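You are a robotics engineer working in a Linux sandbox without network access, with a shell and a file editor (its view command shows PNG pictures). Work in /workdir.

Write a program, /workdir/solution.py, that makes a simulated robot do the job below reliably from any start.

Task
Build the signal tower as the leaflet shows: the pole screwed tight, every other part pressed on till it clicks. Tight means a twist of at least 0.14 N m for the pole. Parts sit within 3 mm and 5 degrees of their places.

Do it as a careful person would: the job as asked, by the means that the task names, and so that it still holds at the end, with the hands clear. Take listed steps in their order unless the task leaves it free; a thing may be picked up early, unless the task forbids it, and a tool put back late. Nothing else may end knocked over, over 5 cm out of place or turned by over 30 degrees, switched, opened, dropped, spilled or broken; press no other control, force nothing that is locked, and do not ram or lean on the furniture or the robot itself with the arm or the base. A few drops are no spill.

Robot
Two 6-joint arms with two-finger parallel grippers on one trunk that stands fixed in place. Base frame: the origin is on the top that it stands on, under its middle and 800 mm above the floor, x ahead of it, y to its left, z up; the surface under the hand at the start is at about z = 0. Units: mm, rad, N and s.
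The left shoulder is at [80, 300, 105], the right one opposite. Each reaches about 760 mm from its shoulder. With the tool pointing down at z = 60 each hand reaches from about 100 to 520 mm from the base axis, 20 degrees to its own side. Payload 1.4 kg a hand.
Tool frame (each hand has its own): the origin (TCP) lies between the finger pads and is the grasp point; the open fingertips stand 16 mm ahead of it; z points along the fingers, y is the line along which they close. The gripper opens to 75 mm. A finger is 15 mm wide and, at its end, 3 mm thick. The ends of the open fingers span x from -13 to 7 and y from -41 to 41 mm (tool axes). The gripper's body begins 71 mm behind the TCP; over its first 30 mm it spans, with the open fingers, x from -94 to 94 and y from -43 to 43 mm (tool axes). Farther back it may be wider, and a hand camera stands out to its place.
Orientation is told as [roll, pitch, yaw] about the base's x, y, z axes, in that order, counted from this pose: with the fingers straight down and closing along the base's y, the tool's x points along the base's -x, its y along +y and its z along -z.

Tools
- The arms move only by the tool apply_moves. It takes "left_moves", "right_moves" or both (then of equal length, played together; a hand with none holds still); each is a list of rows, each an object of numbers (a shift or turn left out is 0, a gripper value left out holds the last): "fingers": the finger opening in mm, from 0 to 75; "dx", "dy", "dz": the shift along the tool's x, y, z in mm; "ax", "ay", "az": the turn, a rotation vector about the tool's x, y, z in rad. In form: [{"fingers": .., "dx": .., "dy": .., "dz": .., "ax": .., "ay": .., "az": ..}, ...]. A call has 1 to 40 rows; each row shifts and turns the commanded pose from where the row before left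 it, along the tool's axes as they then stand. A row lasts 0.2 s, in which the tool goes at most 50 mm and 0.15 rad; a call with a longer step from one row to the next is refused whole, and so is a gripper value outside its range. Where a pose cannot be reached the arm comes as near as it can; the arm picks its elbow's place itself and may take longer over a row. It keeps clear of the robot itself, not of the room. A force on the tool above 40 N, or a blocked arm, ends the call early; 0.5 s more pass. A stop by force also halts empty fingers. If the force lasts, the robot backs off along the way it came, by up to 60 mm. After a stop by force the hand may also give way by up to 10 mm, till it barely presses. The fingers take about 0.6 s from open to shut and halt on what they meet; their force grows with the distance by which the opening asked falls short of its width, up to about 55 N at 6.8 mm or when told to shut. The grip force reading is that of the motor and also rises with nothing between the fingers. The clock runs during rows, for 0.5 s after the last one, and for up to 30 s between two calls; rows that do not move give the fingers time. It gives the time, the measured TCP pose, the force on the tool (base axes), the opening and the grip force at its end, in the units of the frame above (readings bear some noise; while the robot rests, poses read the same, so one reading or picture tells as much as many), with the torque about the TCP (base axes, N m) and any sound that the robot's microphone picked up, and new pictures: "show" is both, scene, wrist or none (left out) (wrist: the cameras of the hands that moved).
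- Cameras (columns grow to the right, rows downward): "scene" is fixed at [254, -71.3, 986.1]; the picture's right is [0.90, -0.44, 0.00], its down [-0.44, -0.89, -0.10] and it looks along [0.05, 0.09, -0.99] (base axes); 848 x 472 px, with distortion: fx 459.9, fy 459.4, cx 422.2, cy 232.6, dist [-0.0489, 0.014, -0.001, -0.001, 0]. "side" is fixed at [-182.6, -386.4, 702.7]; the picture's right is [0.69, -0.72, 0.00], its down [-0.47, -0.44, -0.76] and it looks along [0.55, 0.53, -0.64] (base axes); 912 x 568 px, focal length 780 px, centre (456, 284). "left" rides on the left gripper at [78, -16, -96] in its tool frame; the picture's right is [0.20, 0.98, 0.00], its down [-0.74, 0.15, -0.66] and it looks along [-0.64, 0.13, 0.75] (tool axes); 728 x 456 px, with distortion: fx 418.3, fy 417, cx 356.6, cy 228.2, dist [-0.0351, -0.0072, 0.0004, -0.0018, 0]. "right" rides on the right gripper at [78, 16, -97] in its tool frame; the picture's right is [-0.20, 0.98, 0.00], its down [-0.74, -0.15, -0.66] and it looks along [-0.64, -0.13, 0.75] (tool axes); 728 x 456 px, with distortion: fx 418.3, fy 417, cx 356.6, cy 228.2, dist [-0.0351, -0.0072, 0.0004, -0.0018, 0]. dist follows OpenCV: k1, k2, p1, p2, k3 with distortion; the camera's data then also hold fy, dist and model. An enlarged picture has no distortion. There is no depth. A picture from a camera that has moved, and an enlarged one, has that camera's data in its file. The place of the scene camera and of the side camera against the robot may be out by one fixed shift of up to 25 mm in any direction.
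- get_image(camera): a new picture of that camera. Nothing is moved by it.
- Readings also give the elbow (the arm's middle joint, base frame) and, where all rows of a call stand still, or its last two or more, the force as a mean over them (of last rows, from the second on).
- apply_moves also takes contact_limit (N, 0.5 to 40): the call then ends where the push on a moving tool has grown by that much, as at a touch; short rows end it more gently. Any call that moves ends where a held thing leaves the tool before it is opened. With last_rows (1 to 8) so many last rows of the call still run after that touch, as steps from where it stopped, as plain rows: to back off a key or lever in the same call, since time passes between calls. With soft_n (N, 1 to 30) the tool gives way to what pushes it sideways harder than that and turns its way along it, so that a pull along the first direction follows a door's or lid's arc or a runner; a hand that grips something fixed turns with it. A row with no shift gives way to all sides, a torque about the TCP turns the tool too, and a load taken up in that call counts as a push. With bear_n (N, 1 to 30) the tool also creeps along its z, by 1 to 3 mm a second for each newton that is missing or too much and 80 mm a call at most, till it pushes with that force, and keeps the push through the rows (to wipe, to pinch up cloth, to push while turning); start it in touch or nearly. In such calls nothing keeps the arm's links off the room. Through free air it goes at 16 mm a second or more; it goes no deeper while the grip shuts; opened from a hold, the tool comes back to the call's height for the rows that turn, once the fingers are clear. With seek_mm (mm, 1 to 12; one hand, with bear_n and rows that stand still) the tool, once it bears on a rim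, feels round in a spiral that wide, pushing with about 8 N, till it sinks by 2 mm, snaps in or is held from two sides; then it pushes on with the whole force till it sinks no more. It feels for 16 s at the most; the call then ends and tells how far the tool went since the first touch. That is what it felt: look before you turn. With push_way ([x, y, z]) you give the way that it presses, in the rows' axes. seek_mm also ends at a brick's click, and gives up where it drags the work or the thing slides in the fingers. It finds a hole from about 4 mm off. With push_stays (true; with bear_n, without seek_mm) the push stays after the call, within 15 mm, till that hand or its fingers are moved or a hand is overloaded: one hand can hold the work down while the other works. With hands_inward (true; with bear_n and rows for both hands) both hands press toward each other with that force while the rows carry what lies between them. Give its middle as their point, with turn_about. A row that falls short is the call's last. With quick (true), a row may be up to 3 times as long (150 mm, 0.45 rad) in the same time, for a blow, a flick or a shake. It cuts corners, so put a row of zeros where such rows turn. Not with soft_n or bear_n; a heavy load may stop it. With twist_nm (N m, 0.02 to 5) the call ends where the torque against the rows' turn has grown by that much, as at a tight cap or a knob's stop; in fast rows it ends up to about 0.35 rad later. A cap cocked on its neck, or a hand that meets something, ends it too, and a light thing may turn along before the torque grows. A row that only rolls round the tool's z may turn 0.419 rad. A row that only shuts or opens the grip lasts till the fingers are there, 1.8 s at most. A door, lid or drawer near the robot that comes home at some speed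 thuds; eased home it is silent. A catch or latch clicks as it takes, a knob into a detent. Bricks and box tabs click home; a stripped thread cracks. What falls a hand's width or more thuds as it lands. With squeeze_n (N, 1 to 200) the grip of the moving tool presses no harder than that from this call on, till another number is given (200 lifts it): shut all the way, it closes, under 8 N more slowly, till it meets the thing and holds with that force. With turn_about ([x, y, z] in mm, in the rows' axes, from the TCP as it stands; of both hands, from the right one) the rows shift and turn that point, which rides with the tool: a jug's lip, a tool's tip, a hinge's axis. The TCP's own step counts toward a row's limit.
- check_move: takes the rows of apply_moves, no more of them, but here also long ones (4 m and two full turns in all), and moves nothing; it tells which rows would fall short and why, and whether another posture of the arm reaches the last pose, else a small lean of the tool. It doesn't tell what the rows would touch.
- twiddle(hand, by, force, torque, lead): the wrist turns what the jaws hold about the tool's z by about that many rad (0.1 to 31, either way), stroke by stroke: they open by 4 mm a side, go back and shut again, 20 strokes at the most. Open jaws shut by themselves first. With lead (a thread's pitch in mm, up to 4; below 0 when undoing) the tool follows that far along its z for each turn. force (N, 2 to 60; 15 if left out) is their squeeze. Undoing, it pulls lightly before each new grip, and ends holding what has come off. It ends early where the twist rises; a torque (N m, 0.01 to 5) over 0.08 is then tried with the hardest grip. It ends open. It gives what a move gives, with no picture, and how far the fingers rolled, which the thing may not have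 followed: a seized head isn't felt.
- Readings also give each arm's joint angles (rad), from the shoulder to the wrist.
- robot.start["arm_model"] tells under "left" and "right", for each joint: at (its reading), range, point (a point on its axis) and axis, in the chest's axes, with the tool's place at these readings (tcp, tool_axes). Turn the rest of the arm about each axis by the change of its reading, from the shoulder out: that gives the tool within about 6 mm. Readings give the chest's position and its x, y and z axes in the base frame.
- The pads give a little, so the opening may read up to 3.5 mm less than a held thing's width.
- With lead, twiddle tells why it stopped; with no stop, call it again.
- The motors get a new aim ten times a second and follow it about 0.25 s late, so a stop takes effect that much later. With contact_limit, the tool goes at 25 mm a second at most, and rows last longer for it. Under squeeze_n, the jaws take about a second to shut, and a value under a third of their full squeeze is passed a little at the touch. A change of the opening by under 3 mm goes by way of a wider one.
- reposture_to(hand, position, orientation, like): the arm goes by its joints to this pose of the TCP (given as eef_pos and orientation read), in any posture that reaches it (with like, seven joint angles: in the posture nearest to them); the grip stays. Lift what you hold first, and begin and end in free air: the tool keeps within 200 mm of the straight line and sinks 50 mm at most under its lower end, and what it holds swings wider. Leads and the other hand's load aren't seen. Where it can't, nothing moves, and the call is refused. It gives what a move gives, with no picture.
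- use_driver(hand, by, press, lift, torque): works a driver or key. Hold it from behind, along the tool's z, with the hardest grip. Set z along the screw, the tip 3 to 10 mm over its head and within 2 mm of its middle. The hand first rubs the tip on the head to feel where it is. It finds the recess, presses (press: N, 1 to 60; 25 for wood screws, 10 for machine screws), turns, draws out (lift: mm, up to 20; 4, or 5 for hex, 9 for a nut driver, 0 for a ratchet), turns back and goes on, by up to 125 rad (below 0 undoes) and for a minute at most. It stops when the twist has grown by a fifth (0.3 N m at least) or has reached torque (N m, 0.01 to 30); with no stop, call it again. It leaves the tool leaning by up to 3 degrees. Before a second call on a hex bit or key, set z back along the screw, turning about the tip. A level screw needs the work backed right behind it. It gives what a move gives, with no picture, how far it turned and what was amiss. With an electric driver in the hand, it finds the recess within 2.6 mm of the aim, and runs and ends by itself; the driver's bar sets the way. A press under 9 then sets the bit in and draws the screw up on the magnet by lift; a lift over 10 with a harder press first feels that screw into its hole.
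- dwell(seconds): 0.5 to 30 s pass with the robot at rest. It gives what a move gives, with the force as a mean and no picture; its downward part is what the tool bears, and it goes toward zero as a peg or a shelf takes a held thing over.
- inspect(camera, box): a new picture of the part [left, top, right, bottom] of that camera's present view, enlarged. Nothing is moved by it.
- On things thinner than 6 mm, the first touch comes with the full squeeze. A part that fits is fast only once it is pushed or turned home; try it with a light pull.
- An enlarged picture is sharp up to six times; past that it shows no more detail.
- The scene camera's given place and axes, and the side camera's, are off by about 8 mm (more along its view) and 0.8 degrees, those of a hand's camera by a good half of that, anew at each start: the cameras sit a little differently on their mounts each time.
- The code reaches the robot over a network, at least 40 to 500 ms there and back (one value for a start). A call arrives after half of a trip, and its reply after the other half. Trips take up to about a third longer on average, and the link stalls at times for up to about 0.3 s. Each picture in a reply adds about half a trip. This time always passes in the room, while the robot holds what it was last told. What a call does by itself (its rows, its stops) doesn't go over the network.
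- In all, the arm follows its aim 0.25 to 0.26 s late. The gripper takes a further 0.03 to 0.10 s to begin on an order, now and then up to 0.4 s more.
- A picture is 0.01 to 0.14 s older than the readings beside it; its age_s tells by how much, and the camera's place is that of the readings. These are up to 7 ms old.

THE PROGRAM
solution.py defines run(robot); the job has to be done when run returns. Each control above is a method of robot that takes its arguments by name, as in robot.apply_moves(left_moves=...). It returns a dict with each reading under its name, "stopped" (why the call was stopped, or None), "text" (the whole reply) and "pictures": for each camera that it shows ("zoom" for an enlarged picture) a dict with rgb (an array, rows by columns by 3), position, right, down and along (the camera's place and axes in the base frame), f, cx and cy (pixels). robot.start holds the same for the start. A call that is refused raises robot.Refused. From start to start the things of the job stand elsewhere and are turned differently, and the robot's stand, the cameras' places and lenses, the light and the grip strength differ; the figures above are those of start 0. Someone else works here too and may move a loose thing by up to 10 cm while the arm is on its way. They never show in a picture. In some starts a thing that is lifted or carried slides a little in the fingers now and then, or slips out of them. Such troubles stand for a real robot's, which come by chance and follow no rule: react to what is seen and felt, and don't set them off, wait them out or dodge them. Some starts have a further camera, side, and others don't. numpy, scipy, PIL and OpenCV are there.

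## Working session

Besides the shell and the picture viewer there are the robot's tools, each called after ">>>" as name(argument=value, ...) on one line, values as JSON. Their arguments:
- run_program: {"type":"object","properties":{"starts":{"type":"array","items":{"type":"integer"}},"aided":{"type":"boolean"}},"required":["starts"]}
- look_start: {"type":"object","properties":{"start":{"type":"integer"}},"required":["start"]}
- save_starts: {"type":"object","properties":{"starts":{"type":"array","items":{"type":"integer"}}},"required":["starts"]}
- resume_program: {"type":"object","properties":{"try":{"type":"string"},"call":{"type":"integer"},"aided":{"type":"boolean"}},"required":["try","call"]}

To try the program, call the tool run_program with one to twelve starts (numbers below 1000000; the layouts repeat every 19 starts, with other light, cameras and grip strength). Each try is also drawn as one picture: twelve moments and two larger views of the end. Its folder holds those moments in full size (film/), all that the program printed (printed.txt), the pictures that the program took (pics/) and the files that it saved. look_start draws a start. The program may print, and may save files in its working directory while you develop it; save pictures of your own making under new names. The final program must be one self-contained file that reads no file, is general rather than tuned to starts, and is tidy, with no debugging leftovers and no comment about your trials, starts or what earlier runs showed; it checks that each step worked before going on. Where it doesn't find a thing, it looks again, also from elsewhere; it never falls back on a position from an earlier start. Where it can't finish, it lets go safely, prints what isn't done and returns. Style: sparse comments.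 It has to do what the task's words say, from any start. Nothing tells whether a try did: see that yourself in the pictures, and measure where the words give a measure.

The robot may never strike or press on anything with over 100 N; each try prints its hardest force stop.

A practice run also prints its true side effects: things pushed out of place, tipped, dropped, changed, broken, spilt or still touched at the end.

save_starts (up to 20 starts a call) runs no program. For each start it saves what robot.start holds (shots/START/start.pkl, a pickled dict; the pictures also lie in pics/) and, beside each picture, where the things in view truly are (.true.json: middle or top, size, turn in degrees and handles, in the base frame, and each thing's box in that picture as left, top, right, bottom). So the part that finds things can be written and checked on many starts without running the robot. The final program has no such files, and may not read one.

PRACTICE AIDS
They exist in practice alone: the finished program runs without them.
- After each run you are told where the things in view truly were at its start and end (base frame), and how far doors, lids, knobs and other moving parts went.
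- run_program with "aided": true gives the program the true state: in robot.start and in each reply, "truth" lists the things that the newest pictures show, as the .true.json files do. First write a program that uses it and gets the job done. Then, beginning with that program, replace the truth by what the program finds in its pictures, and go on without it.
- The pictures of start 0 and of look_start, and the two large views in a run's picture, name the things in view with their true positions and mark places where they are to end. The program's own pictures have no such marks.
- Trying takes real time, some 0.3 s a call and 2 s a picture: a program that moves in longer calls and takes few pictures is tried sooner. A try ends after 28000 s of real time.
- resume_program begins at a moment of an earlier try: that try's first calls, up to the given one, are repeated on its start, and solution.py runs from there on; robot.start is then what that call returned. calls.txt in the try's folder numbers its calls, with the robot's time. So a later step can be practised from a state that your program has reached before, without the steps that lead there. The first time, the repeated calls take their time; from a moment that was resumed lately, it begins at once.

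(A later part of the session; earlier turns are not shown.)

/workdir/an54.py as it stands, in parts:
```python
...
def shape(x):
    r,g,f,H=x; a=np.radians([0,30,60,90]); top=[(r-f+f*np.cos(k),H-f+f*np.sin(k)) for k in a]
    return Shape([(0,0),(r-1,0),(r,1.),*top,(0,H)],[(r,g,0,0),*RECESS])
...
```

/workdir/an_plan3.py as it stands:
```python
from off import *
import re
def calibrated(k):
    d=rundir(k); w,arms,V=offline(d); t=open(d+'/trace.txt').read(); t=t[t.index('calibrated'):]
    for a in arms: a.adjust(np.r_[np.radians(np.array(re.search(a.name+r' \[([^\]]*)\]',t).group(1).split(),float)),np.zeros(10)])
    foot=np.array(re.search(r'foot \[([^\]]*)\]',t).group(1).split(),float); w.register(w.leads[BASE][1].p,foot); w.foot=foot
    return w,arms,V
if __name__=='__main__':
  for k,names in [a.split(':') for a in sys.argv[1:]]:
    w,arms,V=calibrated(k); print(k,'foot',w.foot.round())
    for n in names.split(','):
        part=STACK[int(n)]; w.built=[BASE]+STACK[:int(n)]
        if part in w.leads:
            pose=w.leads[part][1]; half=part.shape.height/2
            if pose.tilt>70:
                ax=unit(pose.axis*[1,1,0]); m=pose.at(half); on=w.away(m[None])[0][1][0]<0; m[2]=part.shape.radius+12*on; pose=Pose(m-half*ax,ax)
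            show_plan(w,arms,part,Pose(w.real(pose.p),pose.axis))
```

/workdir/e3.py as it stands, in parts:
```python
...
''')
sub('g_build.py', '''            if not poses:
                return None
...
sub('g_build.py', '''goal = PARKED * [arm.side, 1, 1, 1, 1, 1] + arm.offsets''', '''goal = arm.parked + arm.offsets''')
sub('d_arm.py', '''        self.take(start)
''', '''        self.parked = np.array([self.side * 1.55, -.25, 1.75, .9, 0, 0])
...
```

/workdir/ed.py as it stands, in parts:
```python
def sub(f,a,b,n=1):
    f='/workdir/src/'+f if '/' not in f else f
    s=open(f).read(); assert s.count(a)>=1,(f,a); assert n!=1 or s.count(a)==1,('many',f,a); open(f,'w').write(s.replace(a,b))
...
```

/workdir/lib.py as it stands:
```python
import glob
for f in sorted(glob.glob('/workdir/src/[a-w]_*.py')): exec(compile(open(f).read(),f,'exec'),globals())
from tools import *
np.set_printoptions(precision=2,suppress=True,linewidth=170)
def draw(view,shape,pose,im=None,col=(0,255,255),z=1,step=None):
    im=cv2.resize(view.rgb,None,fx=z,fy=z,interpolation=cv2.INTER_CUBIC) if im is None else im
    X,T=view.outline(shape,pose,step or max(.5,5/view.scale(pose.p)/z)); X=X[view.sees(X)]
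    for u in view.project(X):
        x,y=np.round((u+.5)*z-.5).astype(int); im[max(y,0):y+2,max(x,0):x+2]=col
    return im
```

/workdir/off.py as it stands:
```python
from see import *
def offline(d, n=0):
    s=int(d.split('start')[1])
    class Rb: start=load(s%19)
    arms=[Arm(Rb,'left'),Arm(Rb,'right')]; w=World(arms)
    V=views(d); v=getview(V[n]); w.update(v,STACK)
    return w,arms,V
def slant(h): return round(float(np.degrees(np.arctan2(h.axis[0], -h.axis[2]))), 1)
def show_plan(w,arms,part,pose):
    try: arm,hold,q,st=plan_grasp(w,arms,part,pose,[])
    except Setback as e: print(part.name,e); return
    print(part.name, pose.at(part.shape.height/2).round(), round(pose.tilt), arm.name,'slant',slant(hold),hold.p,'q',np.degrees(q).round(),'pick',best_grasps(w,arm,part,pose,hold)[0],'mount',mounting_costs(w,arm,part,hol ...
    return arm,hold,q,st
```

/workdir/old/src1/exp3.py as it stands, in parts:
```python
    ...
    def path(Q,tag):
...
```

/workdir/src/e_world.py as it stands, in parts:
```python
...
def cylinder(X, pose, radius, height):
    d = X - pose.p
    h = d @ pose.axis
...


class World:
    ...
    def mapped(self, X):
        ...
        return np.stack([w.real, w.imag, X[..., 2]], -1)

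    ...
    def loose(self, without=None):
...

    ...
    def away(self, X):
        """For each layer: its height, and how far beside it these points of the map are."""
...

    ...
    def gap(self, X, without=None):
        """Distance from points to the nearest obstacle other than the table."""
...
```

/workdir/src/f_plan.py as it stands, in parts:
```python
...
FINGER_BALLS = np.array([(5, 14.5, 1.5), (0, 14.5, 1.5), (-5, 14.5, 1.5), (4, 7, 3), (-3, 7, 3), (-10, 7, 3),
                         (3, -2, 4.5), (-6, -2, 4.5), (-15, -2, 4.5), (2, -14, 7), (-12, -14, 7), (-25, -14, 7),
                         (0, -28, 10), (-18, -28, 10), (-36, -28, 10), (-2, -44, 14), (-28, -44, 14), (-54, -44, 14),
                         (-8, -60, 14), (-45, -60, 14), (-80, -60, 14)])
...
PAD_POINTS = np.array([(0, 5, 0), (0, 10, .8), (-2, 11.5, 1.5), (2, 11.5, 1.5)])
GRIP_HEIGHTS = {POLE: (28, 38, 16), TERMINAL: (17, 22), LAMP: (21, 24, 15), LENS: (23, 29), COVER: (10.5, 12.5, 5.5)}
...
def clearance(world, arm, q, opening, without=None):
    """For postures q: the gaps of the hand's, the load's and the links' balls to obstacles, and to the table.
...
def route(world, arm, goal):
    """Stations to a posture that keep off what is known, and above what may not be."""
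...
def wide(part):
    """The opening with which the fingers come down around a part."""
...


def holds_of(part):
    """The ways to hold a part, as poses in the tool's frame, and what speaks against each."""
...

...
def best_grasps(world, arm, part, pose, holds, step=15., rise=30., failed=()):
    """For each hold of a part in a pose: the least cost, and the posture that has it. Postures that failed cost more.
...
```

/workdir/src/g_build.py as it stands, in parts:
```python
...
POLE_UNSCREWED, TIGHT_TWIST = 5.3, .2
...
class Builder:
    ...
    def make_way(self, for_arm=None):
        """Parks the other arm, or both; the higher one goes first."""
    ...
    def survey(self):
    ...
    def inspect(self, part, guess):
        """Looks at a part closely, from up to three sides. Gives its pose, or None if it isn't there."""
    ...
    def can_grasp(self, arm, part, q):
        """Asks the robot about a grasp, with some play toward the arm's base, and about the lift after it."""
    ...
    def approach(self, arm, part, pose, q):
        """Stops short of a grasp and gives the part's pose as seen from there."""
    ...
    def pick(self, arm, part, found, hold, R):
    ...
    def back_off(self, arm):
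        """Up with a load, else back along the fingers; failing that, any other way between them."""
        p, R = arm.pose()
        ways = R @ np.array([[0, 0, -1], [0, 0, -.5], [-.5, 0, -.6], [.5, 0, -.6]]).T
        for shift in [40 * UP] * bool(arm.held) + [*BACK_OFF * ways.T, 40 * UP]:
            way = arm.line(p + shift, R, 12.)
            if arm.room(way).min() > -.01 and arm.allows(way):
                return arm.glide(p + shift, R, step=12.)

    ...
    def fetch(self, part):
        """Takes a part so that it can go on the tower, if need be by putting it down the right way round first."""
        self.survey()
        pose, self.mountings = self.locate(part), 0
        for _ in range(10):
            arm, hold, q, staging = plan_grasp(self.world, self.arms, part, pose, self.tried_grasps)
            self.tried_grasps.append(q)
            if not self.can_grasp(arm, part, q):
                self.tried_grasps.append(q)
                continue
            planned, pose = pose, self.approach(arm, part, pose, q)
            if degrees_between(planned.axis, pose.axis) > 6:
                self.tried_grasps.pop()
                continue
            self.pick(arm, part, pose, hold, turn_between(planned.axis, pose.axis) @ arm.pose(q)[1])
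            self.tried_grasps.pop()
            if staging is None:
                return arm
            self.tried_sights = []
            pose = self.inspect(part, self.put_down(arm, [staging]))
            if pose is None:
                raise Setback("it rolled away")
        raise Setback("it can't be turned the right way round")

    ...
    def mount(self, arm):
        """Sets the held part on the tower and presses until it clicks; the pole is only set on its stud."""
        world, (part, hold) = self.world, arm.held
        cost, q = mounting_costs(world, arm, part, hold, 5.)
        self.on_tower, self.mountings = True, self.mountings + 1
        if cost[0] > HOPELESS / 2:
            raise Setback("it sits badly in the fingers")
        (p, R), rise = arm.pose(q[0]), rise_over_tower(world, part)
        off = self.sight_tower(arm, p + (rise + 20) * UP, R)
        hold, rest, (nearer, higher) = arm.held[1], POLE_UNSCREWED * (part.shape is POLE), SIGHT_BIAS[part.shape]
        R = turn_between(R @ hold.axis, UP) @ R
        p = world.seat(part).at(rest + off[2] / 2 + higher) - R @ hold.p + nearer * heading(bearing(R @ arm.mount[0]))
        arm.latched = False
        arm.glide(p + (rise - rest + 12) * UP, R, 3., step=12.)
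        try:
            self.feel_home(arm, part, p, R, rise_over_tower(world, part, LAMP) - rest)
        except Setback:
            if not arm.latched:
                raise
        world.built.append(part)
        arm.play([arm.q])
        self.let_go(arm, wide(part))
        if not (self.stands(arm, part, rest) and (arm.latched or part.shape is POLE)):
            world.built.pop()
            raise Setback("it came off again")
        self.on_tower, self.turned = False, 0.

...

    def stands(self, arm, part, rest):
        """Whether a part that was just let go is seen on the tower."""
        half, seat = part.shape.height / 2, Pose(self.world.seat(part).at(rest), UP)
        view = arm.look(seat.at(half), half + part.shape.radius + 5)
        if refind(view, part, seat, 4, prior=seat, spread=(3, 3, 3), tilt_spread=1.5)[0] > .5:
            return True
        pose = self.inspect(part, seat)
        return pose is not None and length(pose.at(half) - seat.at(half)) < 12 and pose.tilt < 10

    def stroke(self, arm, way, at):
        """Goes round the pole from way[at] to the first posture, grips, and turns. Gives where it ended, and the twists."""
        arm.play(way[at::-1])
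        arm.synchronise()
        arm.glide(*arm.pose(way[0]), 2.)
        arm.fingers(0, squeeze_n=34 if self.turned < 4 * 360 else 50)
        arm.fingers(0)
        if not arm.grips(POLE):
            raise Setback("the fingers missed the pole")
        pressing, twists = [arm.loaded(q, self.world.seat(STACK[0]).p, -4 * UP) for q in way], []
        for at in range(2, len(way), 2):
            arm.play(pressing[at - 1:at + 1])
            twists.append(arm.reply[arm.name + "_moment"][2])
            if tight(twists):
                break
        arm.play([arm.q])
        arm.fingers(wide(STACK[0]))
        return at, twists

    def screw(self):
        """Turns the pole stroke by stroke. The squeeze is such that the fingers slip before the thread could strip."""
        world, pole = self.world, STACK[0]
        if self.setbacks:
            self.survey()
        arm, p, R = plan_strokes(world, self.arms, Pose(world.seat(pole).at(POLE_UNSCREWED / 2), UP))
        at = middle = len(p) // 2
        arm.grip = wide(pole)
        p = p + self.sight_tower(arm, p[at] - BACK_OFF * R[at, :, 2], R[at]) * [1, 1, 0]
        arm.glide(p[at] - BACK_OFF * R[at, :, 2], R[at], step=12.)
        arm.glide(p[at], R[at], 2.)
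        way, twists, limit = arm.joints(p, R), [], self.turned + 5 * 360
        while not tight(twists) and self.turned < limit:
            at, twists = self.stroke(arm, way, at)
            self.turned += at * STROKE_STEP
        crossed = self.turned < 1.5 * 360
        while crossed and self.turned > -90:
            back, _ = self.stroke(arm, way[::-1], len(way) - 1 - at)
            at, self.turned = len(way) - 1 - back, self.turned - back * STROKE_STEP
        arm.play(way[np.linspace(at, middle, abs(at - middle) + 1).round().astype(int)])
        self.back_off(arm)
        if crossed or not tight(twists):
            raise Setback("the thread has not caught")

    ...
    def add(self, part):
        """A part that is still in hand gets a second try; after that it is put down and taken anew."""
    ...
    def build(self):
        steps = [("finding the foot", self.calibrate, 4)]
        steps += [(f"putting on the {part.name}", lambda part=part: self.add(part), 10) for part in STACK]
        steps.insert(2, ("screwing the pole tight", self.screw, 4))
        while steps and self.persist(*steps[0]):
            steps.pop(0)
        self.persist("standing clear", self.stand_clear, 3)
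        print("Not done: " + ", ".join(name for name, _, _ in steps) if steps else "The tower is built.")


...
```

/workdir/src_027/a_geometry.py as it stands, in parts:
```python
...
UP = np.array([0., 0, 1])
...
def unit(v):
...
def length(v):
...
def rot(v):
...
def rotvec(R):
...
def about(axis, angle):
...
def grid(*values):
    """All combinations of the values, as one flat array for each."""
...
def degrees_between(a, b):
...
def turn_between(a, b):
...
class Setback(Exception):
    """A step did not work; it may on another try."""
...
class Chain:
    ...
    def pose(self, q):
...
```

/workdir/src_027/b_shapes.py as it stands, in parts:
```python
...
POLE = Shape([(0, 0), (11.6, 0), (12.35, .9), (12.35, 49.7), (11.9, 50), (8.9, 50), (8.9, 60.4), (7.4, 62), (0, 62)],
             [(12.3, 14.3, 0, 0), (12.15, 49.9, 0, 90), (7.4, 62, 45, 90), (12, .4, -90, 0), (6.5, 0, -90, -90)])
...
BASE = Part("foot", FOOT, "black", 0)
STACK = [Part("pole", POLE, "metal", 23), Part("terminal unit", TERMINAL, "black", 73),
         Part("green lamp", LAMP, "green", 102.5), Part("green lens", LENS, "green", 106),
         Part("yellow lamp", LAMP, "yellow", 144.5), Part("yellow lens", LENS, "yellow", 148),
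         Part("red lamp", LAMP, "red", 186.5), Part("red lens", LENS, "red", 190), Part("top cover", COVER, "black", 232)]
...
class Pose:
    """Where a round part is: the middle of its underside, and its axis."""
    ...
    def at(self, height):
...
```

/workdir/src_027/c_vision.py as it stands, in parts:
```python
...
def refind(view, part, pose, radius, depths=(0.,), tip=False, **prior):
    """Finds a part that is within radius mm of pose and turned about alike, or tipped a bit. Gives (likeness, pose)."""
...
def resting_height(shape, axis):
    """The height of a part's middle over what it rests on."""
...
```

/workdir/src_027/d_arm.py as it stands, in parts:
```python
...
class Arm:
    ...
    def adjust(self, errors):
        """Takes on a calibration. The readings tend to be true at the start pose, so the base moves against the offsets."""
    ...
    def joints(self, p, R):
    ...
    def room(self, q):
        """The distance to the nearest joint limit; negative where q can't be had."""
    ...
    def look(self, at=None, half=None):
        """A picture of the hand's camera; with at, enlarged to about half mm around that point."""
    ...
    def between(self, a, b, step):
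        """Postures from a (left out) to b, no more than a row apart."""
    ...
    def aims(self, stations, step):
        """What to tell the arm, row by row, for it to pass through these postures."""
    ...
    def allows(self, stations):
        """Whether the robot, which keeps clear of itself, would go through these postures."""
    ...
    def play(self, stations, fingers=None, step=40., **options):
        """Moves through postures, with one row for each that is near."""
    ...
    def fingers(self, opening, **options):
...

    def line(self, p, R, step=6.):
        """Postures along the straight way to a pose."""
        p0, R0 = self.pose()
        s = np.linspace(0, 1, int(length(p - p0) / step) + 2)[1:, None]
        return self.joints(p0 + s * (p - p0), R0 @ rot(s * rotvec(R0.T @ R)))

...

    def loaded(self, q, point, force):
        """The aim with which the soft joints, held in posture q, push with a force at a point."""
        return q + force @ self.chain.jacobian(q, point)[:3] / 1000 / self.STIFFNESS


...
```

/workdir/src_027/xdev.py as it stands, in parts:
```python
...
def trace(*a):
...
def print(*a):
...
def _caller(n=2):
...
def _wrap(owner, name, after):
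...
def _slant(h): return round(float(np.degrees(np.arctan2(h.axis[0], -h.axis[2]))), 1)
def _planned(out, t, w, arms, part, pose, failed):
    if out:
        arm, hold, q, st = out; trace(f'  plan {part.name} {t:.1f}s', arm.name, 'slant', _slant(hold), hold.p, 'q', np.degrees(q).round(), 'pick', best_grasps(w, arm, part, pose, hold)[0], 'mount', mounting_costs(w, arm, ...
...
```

```bash
cd /workdir && export OMP_NUM_THREADS=1 OPENBLAS_NUM_THREADS=1 && grep -h -A2 "calibrated" runs/02[257]*/trace.txt | grep -E "left|right" | sed -E 's/ +/ /g' | cut -d']' -f1 | sed 's/\[/ /' > /tmp/offs.txt; wc -l /tmp/offs.txt; grep "inspect green lamp" runs/025_start18/trace.txt; grep "plan green lamp" runs/025_start18/trace.txt; cat > an_end.py <<'EOF'
from an_plan3 import *
O=np.radians([[float(x) for x in l.split()[1:]] for l in open('/tmp/offs.txt')]); print(np.degrees(O.std(0)))
def lay(shape,xy,axis): axis=np.array(axis,float); return Pose(np.r_[xy,resting_height(shape,axis)]-shape.height/2*axis,axis)
def tool_poses(pose, holds, turns):
    level = unit(np.cross(pose.axis, UP + [1e-3, 0, 0]))
    outer = np.array([np.cross(level, pose.axis), level, pose.axis]).T @ about(2, turns)
    across = unit(np.cross([1e-6, 1, 0], holds.axis))
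    inner = np.stack([across, np.cross(holds.axis, across), holds.axis], -2).reshape(-1, 1, 3, 3)
    R = outer @ inner
    return pose.p - (R @ holds.p.reshape(-1, 1, 3, 1))[..., 0], R
import lib; lib.tool_poses=tool_poses
rng=np.random.default_rng(0)
for k,n,xy in [('27_16',0,(139,283)),('27_16',5,(146,-220)),('25_18',2,(142,218))]:
    w,arms,V=calibrated(k); part=STACK[n]; w.built=[BASE]+STACK[:n]; pose=lay(part.shape,xy,unit(w.leads[part][1].axis*[1,1,0])); print(k,part.name,pose.axis)
    holds,own=holds_of(part)
    side,point=grid((1,-1),range(len(PAD_POINTS))); x,z,_=PAD_POINTS[point].T
    ends=Pose(np.c_[x,-side*part.shape.height/2,z],np.c_[0*x,side,0*x])
    for t in range(10):
        out=[]
        for arm in arms:
            arm.adjust(np.r_[O[rng.integers(len(O))],np.zeros(10)])
            lib.wide=lambda part: 2*part.shape.radius+15
            c,q=best_grasps(w,arm,part,pose,holds); out.append(f'{arm.name} {c.min():.0f}')
            lib.wide=lambda part: 2*part.shape.radius+8
            c,q=best_grasps(w,arm,part,pose,holds); out.append(f'narrow {c.min():.0f}')
            lib.wide=lambda part: min(part.shape.height+15,75)
            c,q=best_grasps(w,arm,part,pose,ends,5.); out.append(f'ends {c.min():.0f}')
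        print('  ',*out,sep='\t')
EOF
python an_end.py
```

```text
60 /tmp/offs.txt
  inspect green lamp (array([145.6, 216.9,  14. ]), 89, array([ 4. ,  4.3, -0.8])) truth (array([142., 218.,   9.]), 90)
  inspect green lamp (array([143.4, 216.5,  12.2]), 90, array([-2.4, -0.2, -2.6])) truth (array([142., 218.,   9.]), 90)
  inspect green lamp (array([145. , 216.8,  15.1]), 88, array([1.4, 0.6, 0.3])) truth (array([142., 218.,   9.]), 90)
  inspect green lamp (array([144.3, 217.3,  13.6]), 89, array([-1. ,  0.8, -1.2])) truth (array([142., 218.,   9.]), 90)
  inspect green lamp (array([144.5, 217.4,  13.7]), 88, array([ 0. ,  0.5, -1.1])) truth (array([142., 218.,   9.]), 90)
  inspect green lamp (array([262.5, 109.1, 120.6]), 1, array([1.8, 0.2, 2.6])) truth (array([254., 109., 118.]), 0)
  plan green lamp 0.7s left slant -60.0 [20.8  0.  22. ] q [ 17. -13. 151.  63. -20.  42.] pick [0.7] mount [1.1] None
  plan green lamp 0.5s left slant -60.0 [18.2  0.  20.5] q [ 17. -12. 152.  62. -21.  42.] pick [2.] mount [1.1] None
  plan green lamp 0.5s left slant -60.0 [20.8  0.  17. ] q [ 15. -14. 152.  62. -20.  44.] pick [1.6] mount [1.1] None
  plan green lamp 0.5s left slant -60.0 [20.8  0.  22. ] q [ 17. -13. 151.  63. -20.  42.] pick [1.5] mount [1.1] None
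  plan green lamp 0.6s left slant -70.0 [19.7  0.  17.2] q [ -1. -11. 146.  67. -10.  65.] pick [1.2] mount [1.6] None
[0.76 0.23 0.17 2.05 1.96 2.11]
27_16 pole [-1.    0.01 -0.  ]
  	left 34	narrow 33	ends 650	right 54	narrow 41	ends 346
  	left 43	narrow 40	ends 995	right 54	narrow 40	ends 327
  	left 46	narrow 44	ends 631	right 57	narrow 43	ends 368
  	left 40	narrow 39	ends 696	right 59	narrow 46	ends 492
  	left 35	narrow 33	ends 357	right 54	narrow 40	ends 1005
  	left 43	narrow 40	ends 1147	right 51	narrow 38	ends 275
  	left 43	narrow 40	ends 995	right 52	narrow 39	ends 577
  	left 39	narrow 37	ends 489	right 56	narrow 41	ends 1957
  	left 35	narrow 34	ends 435	right 50	narrow 38	ends 314
  	left 38	narrow 36	ends 670	right 70	narrow 55	ends 622
27_16 yellow lens [-0.79 -0.61 -0.  ]
  	left 1	narrow 1	ends 515	right 0	narrow 0	ends 55
  	left 0	narrow 0	ends 42	right 0	narrow 0	ends 42
  	left 0	narrow 0	ends 38	right 0	narrow 0	ends 36
  	left 0	narrow 0	ends 39	right 0	narrow 0	ends 37
  	left 0	narrow 0	ends 39	right 0	narrow 0	ends 46
  	left 0	narrow 0	ends 76	right 1	narrow 1	ends 5
  	left 0	narrow 0	ends 38	right 0	narrow 0	ends 36
  	left 0	narrow 0	ends 39	right 1	narrow 1	ends 5
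  	left 0	narrow 0	ends 70	right 0	narrow 0	ends 33
  	left 0	narrow 0	ends 74	right 0	narrow 0	ends 42
25_18 green lamp [0.47 0.88 0.  ]
  	left 10	narrow 5	ends 4	right 34	narrow 5	ends 6
  	left 10	narrow 5	ends 3	right 33	narrow 5	ends 38
  	left 10	narrow 5	ends 3	right 33	narrow 5	ends 97
  	left 1	narrow 0	ends 1	right 32	narrow 5	ends 37
  	left 1	narrow 0	ends 1	right 32	narrow 5	ends 7
  	left 2	narrow 0	ends 1	right 34	narrow 5	ends 6
  	left 1	narrow 0	ends 1	right 35	narrow 6	ends 6
  	left 10	narrow 3	ends 1	right 33	narrow 5	ends 104
  	left 1	narrow 1	ends 2	right 35	narrow 6	ends 6
  	left 10	narrow 4	ends 1	right 33	narrow 5	ends 33
```

```bash
cd /workdir && export OMP_NUM_THREADS=1 OPENBLAS_NUM_THREADS=1 && cat > an_corner.py <<'EOF'
from an_plan3 import *
w,arms,V=calibrated('27_16'); print([np.degrees(a.offsets) for a in arms])
def lay(shape,xy,axis): axis=np.array(axis,float); return Pose(np.r_[xy,resting_height(shape,axis)]-shape.height/2*axis,axis)
def detail(arm,part,q):
    g,h=clearance(w,arm,q,wide(part),part); i=np.argsort(g)[:4]
    return 'q',np.degrees(q).round(),'tcp',arm.pose(q)[0].round(),'read',arm.nominal.pose(q-arm.offsets)[0].round(),'balls',i,g[i].round(),'low',h.argmin(),h.min().round(1),'room',arm.room(q).round(2)
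GRIP_HEIGHTS[POLE]=(28,38,16,8)
for n,xy,axis in [(0,(143,288),(-1,0,0)),(0,(139,283),(-1,0,0)),(0,(139,283),(1,0,0))]:
    part=STACK[n]; w.built=[BASE]+STACK[:n]; pose=lay(part.shape,xy,axis); holds,own=holds_of(part); print(part.name,xy,axis)
    for arm in arms:
        c,q=best_grasps(w,arm,part,pose,holds)
        for h in np.argsort(c)[:3]:
            if np.isfinite(c[h]): print('  ',arm.name,c[h].round(1),slant(Pose(holds.p[h],holds.axis[h])),holds.p[h].round(),*detail(arm,part,q[h]))
print(*detail(arms[0],STACK[0],np.radians([-37,-13,144,67,24,38])))
EOF
python an_corner.py; python see.py r27_16 29 30 31 32 55 56 -c 3 -z .8
```

```text
[array([ 1.1, -0.1, -0.2, -0.2, -1.4, -1.9]), array([-1.5,  0.3, -0.1,  3.7,  3.3, -1.3])]
pole (143, 288) (-1, 0, 0)
   left 39.9 100.0 [-39.  -0.   5.] q [-19. -15. 145.  64.  11.  22.] tcp [136. 285.  24.] read [137. 290.  24.] balls [49 38 41 35] [-9. -5.  5.  8.] low 23 2.0 room 0.41
   left 42.7 100.0 [-30.  -0.   7.] q [-18. -13. 144.  63.  11.  21.] tcp [146. 285.  24.] read [147. 289.  24.] balls [49 38 35 37] [-6. -6.  1.  4.] low 23 2.0 room 0.43
   left 43.2 100.0 [-35.   0.   5.] q [-19. -14. 145.  64.  11.  21.] tcp [140. 285.  23.] read [141. 290.  24.] balls [49 38 41 35] [-9. -6.  5.  5.] low 23 1.3 room 0.42
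   right 80.6 90.0 [-30.  -0.  12.] q [ 77.  52.  60.  39.   6. -79.] tcp [144. 282.  22.] read [129. 297.  30.] balls [49 38 15 35] [-13.  -6.  -5.  -1.] low 21 -2.4 room 0.63
   right 83.0 90.0 [-26.   0.  12.] q [ 77.  52.  60.  39.   7. -78.] tcp [148. 282.  22.] read [133. 297.  30.] balls [49 38 35 37] [-15.  -7.  -4.  -1.] low 21 -2.4 room 0.62
   right 87.8 100.0 [-39.  -0.   5.] q [ 75.  56.  54.  43.  17. -76.] tcp [136. 282.  22.] read [121. 297.  28.] balls [38 41 15 37] [-15.  -7.  -5.   0.] low 23 -2.8 room 0.52
pole (139, 283) (-1, 0, 0)
   left 35.8 100.0 [-39.  -0.   5.] q [-22. -15. 146.  65.  10.  24.] tcp [132. 280.  24.] read [133. 285.  24.] balls [38 49 41 35] [-3. -1.  5.  8.] low 23 2.0 room 0.4
   left 39.1 100.0 [-35.   0.   5.] q [-21. -14. 145.  64.  10.  24.] tcp [136. 280.  23.] read [137. 285.  24.] balls [38 49 41 35] [-4. -2.  4.  5.] low 23 1.3 room 0.41
   left 39.7 100.0 [-30.  -0.   7.] q [-20. -13. 144.  64.  10.  23.] tcp [142. 280.  24.] read [143. 285.  24.] balls [38 35 49 37] [-4. -0.  0.  5.] low 23 2.0 room 0.42
   right 74.8 90.0 [-26.   0.  12.] q [ 77.  50.  63.  38.   7. -79.] tcp [144. 277.  22.] read [129. 292.  30.] balls [38 49 35 15] [-5. -3. -3. -2.] low 22 -2.4 room 0.67
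   right 76.4 90.0 [-30.  -0.  12.] q [ 77.  50.  63.  37.   6. -79.] tcp [140. 277.  22.] read [125. 292.  30.] balls [15 38 49 35] [-9. -5. -0.  0.] low 21 -2.4 room 0.68
   right 82.7 80.0 [-14.   0.  14.] q [ 79.  48.  67.  34.  -4. -80.] tcp [154. 277.  22.] read [139. 292.  33.] balls [49 35 29 26] [-19.  -8.  -2.   1.] low 21 -2.8 room 0.66
pole (139, 283) (1, 0, 0)
   left 37.0 -80.0 [26.  0. 16.] q [-21. -14. 145.  64.  10.  24.] tcp [136. 280.  24.] read [137. 285.  24.] balls [38 49 35 41] [-4. -1.  4.  5.] low 23 2.0 room 0.41
   left 39.1 -80.0 [18.  0. 14.] q [-22. -16. 146.  65.  10.  25.] tcp [128. 280.  23.] read [129. 285.  24.] balls [38 49 15 41] [-4. -1.  5.  5.] low 23 1.3 room 0.39
   left 41.0 -80.0 [30.  0. 16.] q [-20. -13. 145.  64.  10.  23.] tcp [140. 280.  23.] read [141. 285.  24.] balls [38 49 35 41] [-5. -1.  1.  5.] low 23 1.3 room 0.42
   right 74.8 -90.0 [36.  0. 12.] q [ 77.  50.  63.  38.   7. -79.] tcp [144. 277.  22.] read [129. 292.  30.] balls [38 49 35 15] [-5. -3. -3. -2.] low 21 -2.4 room 0.67
   right 78.7 -90.0 [40.  0. 12.] q [ 76.  51.  62.  38.   7. -78.] tcp [148. 277.  22.] read [133. 292.  30.] balls [35 49 38 37] [-7. -6. -5. -1.] low 22 -2.4 room 0.66
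   right 79.4 -90.0 [30.  0. 12.] q [ 77.  50.  63.  37.   6. -79.] tcp [138. 277.  22.] read [123. 292.  30.] balls [15 38 18 49] [-13.  -5.  -2.   1.] low 21 -2.4 room 0.68
q [-37. -13. 144.  67.  24.  38.] tcp [147. 284.  31.] read [149. 288.  32.] balls [35 49 38 29] [-0.  2.  3.  7.] low 23 6.6 room 0.36
```

View /workdir/v/see.png

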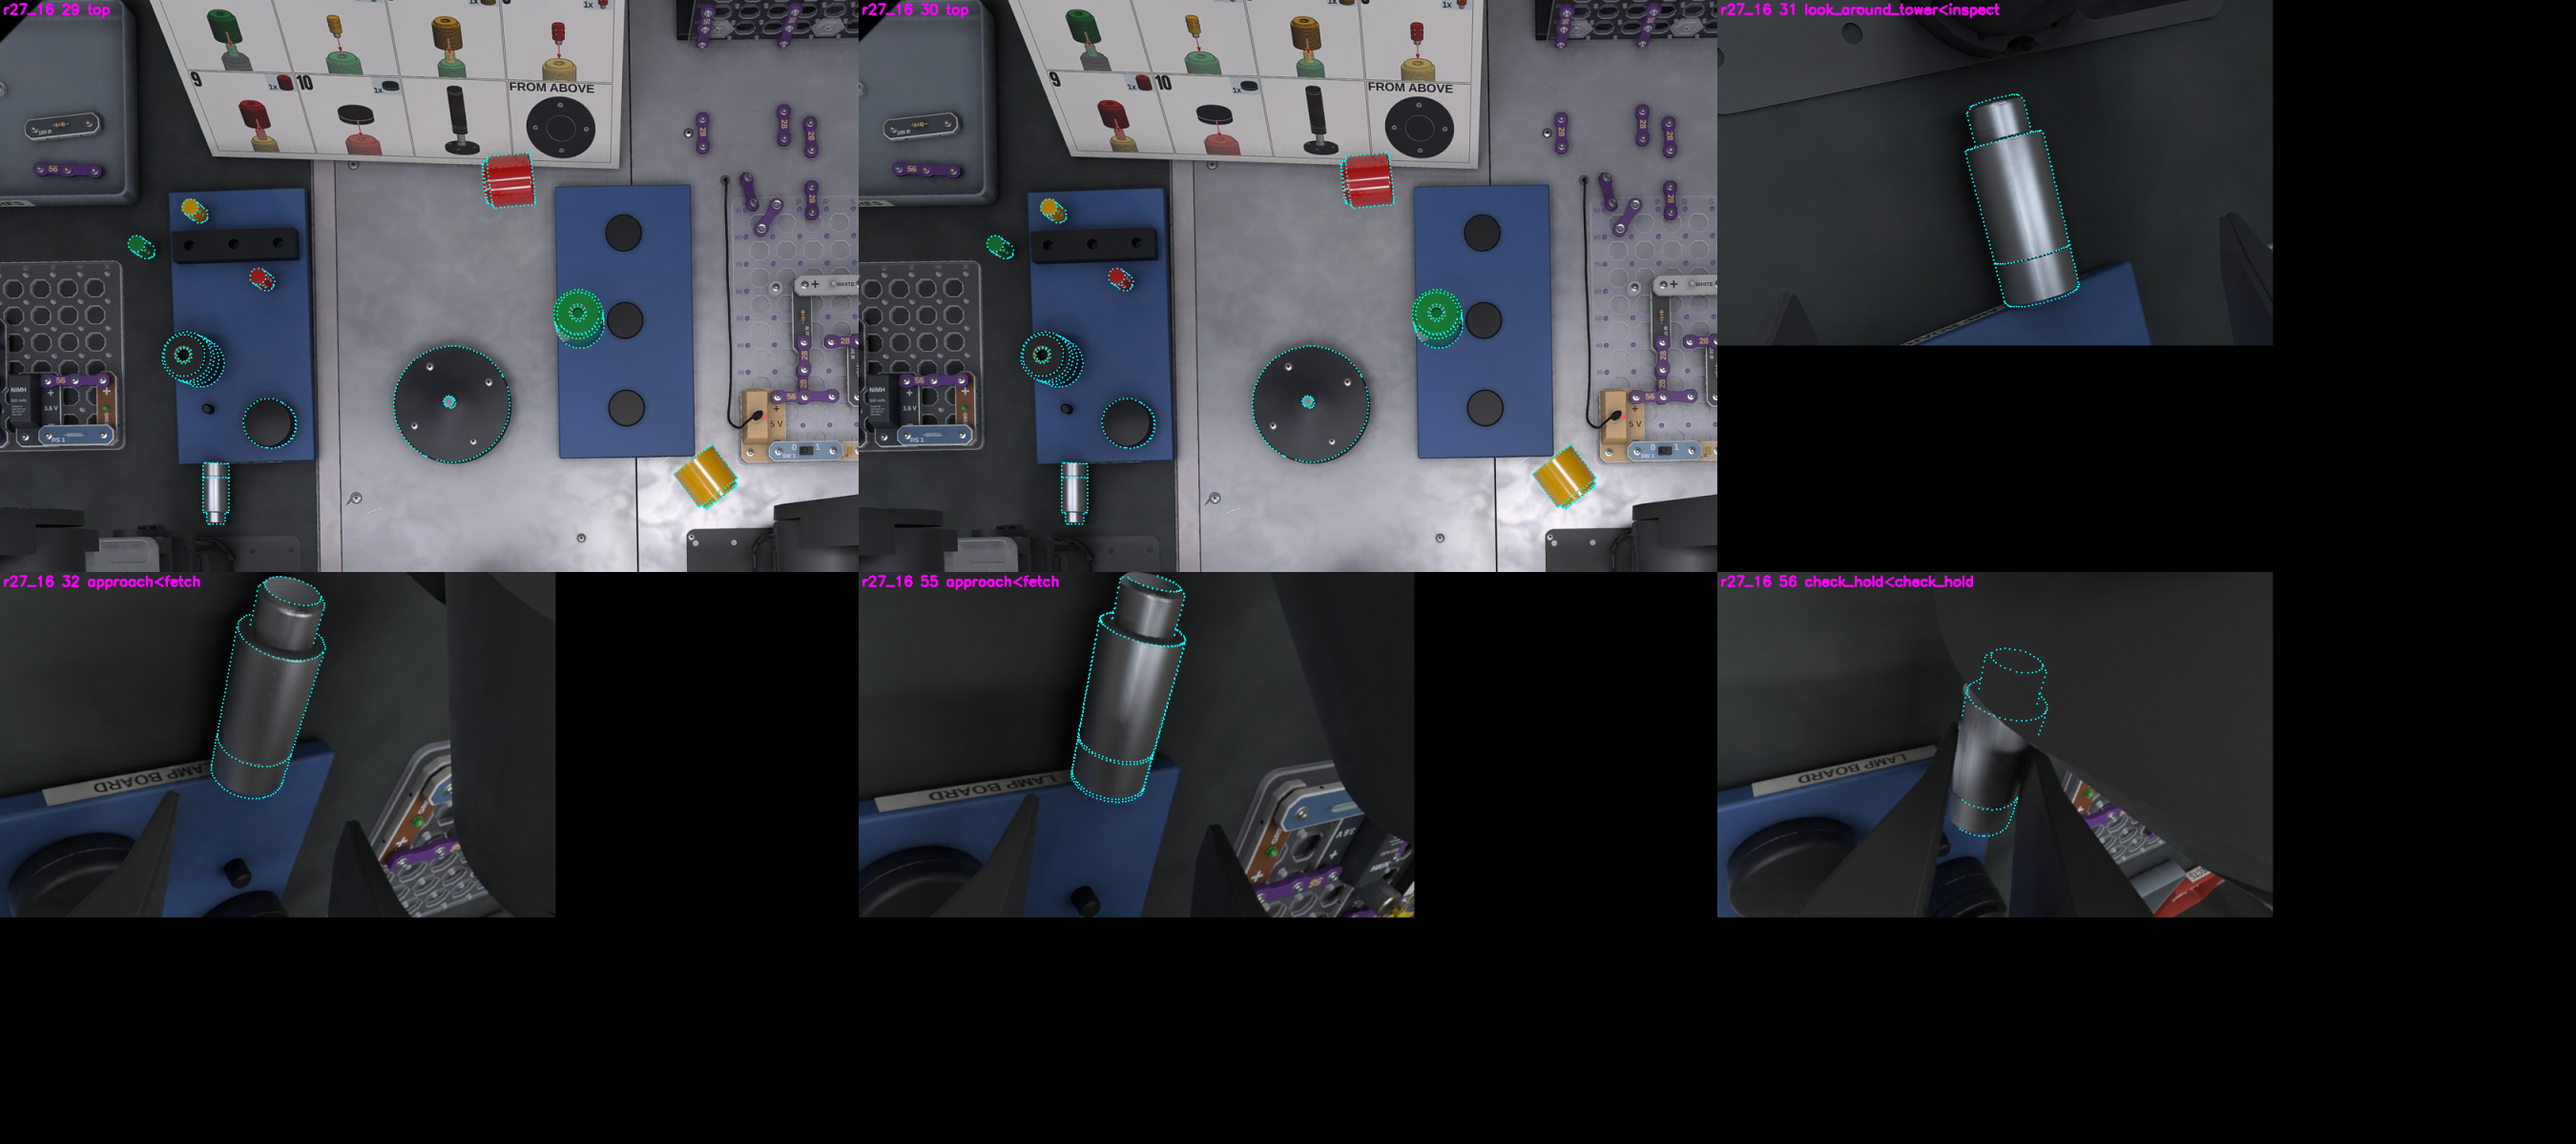

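```bash
cd /workdir && export OMP_NUM_THREADS=1 OPENBLAS_NUM_THREADS=1 && cat > /tmp/a.py <<'EOF'
import sys; sys.path.insert(0,'/workdir')
from an_plan3 import *
w,arms,V=calibrated('27_16'); arm=arms[0]; q=np.radians([-22,-15,146,65,10,24]); p,R=arm.pose(q)
for b in (14,17,20):
    x,z,r=FINGER_BALLS[b]; X=p+R@np.array([x,-(20+r),z]); M=w.mapped(X)
    print(b,X.round(),[round(float(cylinder(M-6*UP,pose,*shape.bulk[0])-r)) for shape,pose in w.loose(STACK[0])],[(h,a.round()) for h,a in w.away(M[None])], w.gap(X[None],STACK[0])-r)
print(w.leads[STACK[8]][1], w.leads[STACK[8]][1].tilt)
EOF
python /tmp/a.py
```

```text
14 [169. 246.  35.] [84, 226, 334, 243, 425, 168, 347, 11] [(12.0, array([1.], dtype=float32)), (24.0, array([67.], dtype=float32)), (24.0, array([146.], dtype=float32))] [10.72]
17 [189. 238.  46.] [67, 207, 315, 221, 415, 143, 323, -5] [(12.0, array([-21.], dtype=float32)), (24.0, array([58.], dtype=float32)), (24.0, array([149.], dtype=float32))] [-4.61]
20 [218. 235.  56.] [49, 185, 303, 194, 415, 115, 301, 4] [(12.0, array([-49.], dtype=float32)), (24.0, array([52.], dtype=float32)), (24.0, array([152.], dtype=float32))] [3.65]
Pose(p=array([194.26, 232.04,  11.88]), axis=array([-0.09, -0.22,  0.97])) 13.697719137456385
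```

```bash
cd /workdir && cat > /tmp/e.py <<'EOF'
from ed import *
between('g_build.py', '''            self.tried_grasps.append(q)
            if not self.can_grasp''', '''            if staging is None:
                return arm''', '''            self.tried_grasps.append(q)
            if not self.can_grasp(arm, part, q):
                self.tried_grasps.append(q)
                continue
            planned, pose = pose, self.approach(arm, part, pose, q)
            if degrees_between(planned.axis, pose.axis) > 6:
                self.tried_grasps.pop()
                continue
            R = turn_between(planned.axis, pose.axis) @ arm.pose(q)[1]
            if not arm.allows(arm.led(pose.p - R @ hold.p, R, 12.)):
                continue
            self.pick(arm, part, pose, hold, R)
            self.tried_grasps.pop()
''')
between('d_arm.py', '    def line(self', '    def loaded(', '''    def led(self, p, R, step):
        """Aims along the straight way to a pose; each joint is led by as much as friction holds it back."""
        p0, R0 = self.pose()
        s = np.linspace(0, 1, int(length(p - p0) / step) + 2)[1:, None]
        way = self.joints(p0 + s * (p - p0), R0 @ rot(s * rotvec(R0.T @ R)))
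        return way + self.FRICTION * np.tanh((way - self.q) / .002)

    def glide(self, p, R, within=np.inf, step=6.):
        """A short, exact move. Gives the miss."""
        for _ in range(3):
            self.play(self.led(p, R, step))
            miss = length(p - self.pose()[0])
            if miss < within:
                break
        return miss

''')
sub('g_build.py', "way = arm.line(p + shift, R, 12.)\n            if arm.room(way).min() > -.01 and", "way = arm.led(p + shift, R, 12.)\n            if arm.room(way).min() > -.02 and")
between('g_build.py', '    def stands(', '    def stroke(', '''    def stands(self, part, rest, arm=None):
        """Whether a part is seen on the tower; an arm that has just let it go looks first."""
        half, seat = part.shape.height / 2, Pose(self.world.seat(part).at(rest), UP)
        view = arm and arm.look(seat.at(half), half + part.shape.radius + 5)
        if view and refind(view, part, seat, 4, prior=seat, spread=(3, 3, 3), tilt_spread=1.5)[0] > .5:
            return True
        pose = self.inspect(part, seat)
        return pose is not None and length(pose.at(half) - seat.at(half)) < 12 and pose.tilt < 10

''')
sub('g_build.py', "self.stands(arm, part, rest)", "self.stands(part, rest, arm)")
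sub('g_build.py', '''        if self.setbacks:
            self.survey()
        arm, p, R = plan_strokes''', '''        if self.setbacks and pole in world.built:
            self.survey()
            if not self.stands(pole, POLE_UNSCREWED / 2):
                world.built.remove(pole)
        self.add(pole)
        arm, p, R = plan_strokes''')
sub('g_build.py', '("screwing the pole tight", self.screw, 4)', '("screwing the pole tight", self.screw, 6)')
sub('xdev.py', "def _planned(", '''def _allowed(out, t, a, st):
    if not out: trace('    refused', _caller(3))
_wrap(Arm, 'allows', _allowed)
def _planned(''')
EOF
python /tmp/e.py && cat > src/ydrop.py <<'EOF'


_oldgo = Builder.go
_D = {}
def go(b, arm, q, fingers=None):
    rng = _D.setdefault('rng', np.random.default_rng(int(1000 * abs(sum(b.robot.start['left_eef_pos']) + sum(b.robot.start['right_wrist_force'])))))
    if arm.held and arm.held[0] not in _D:
        _D[arm.held[0]] = 1
        if rng.random() < .45:
            b.make_way(arm)
            path = arm.aims(route(b.world, arm, q), 40.); k = int(len(path) * rng.uniform(-.2, 1))
            if k > 1: arm.play(path[1:k] + arm.offsets)
            arm.fingers(arm.opening + 8); arm.fingers(0)
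            raise Setback(f'TEST DROP at {arm.pose()[0].round()}')
    _oldgo(b, arm, q, fingers)
Builder.go = go
EOF
cat mk.sh
```

```text
#!/bin/bash
# mk.sh extra files...
cd /workdir; cat src/[a-w]_*.py "$@" > solution.py; python3 -m py_compile solution.py
```

```bash
cd /workdir && ./mk.sh src/xdev.py src/ydrop.py
```

```text
(no output)
```

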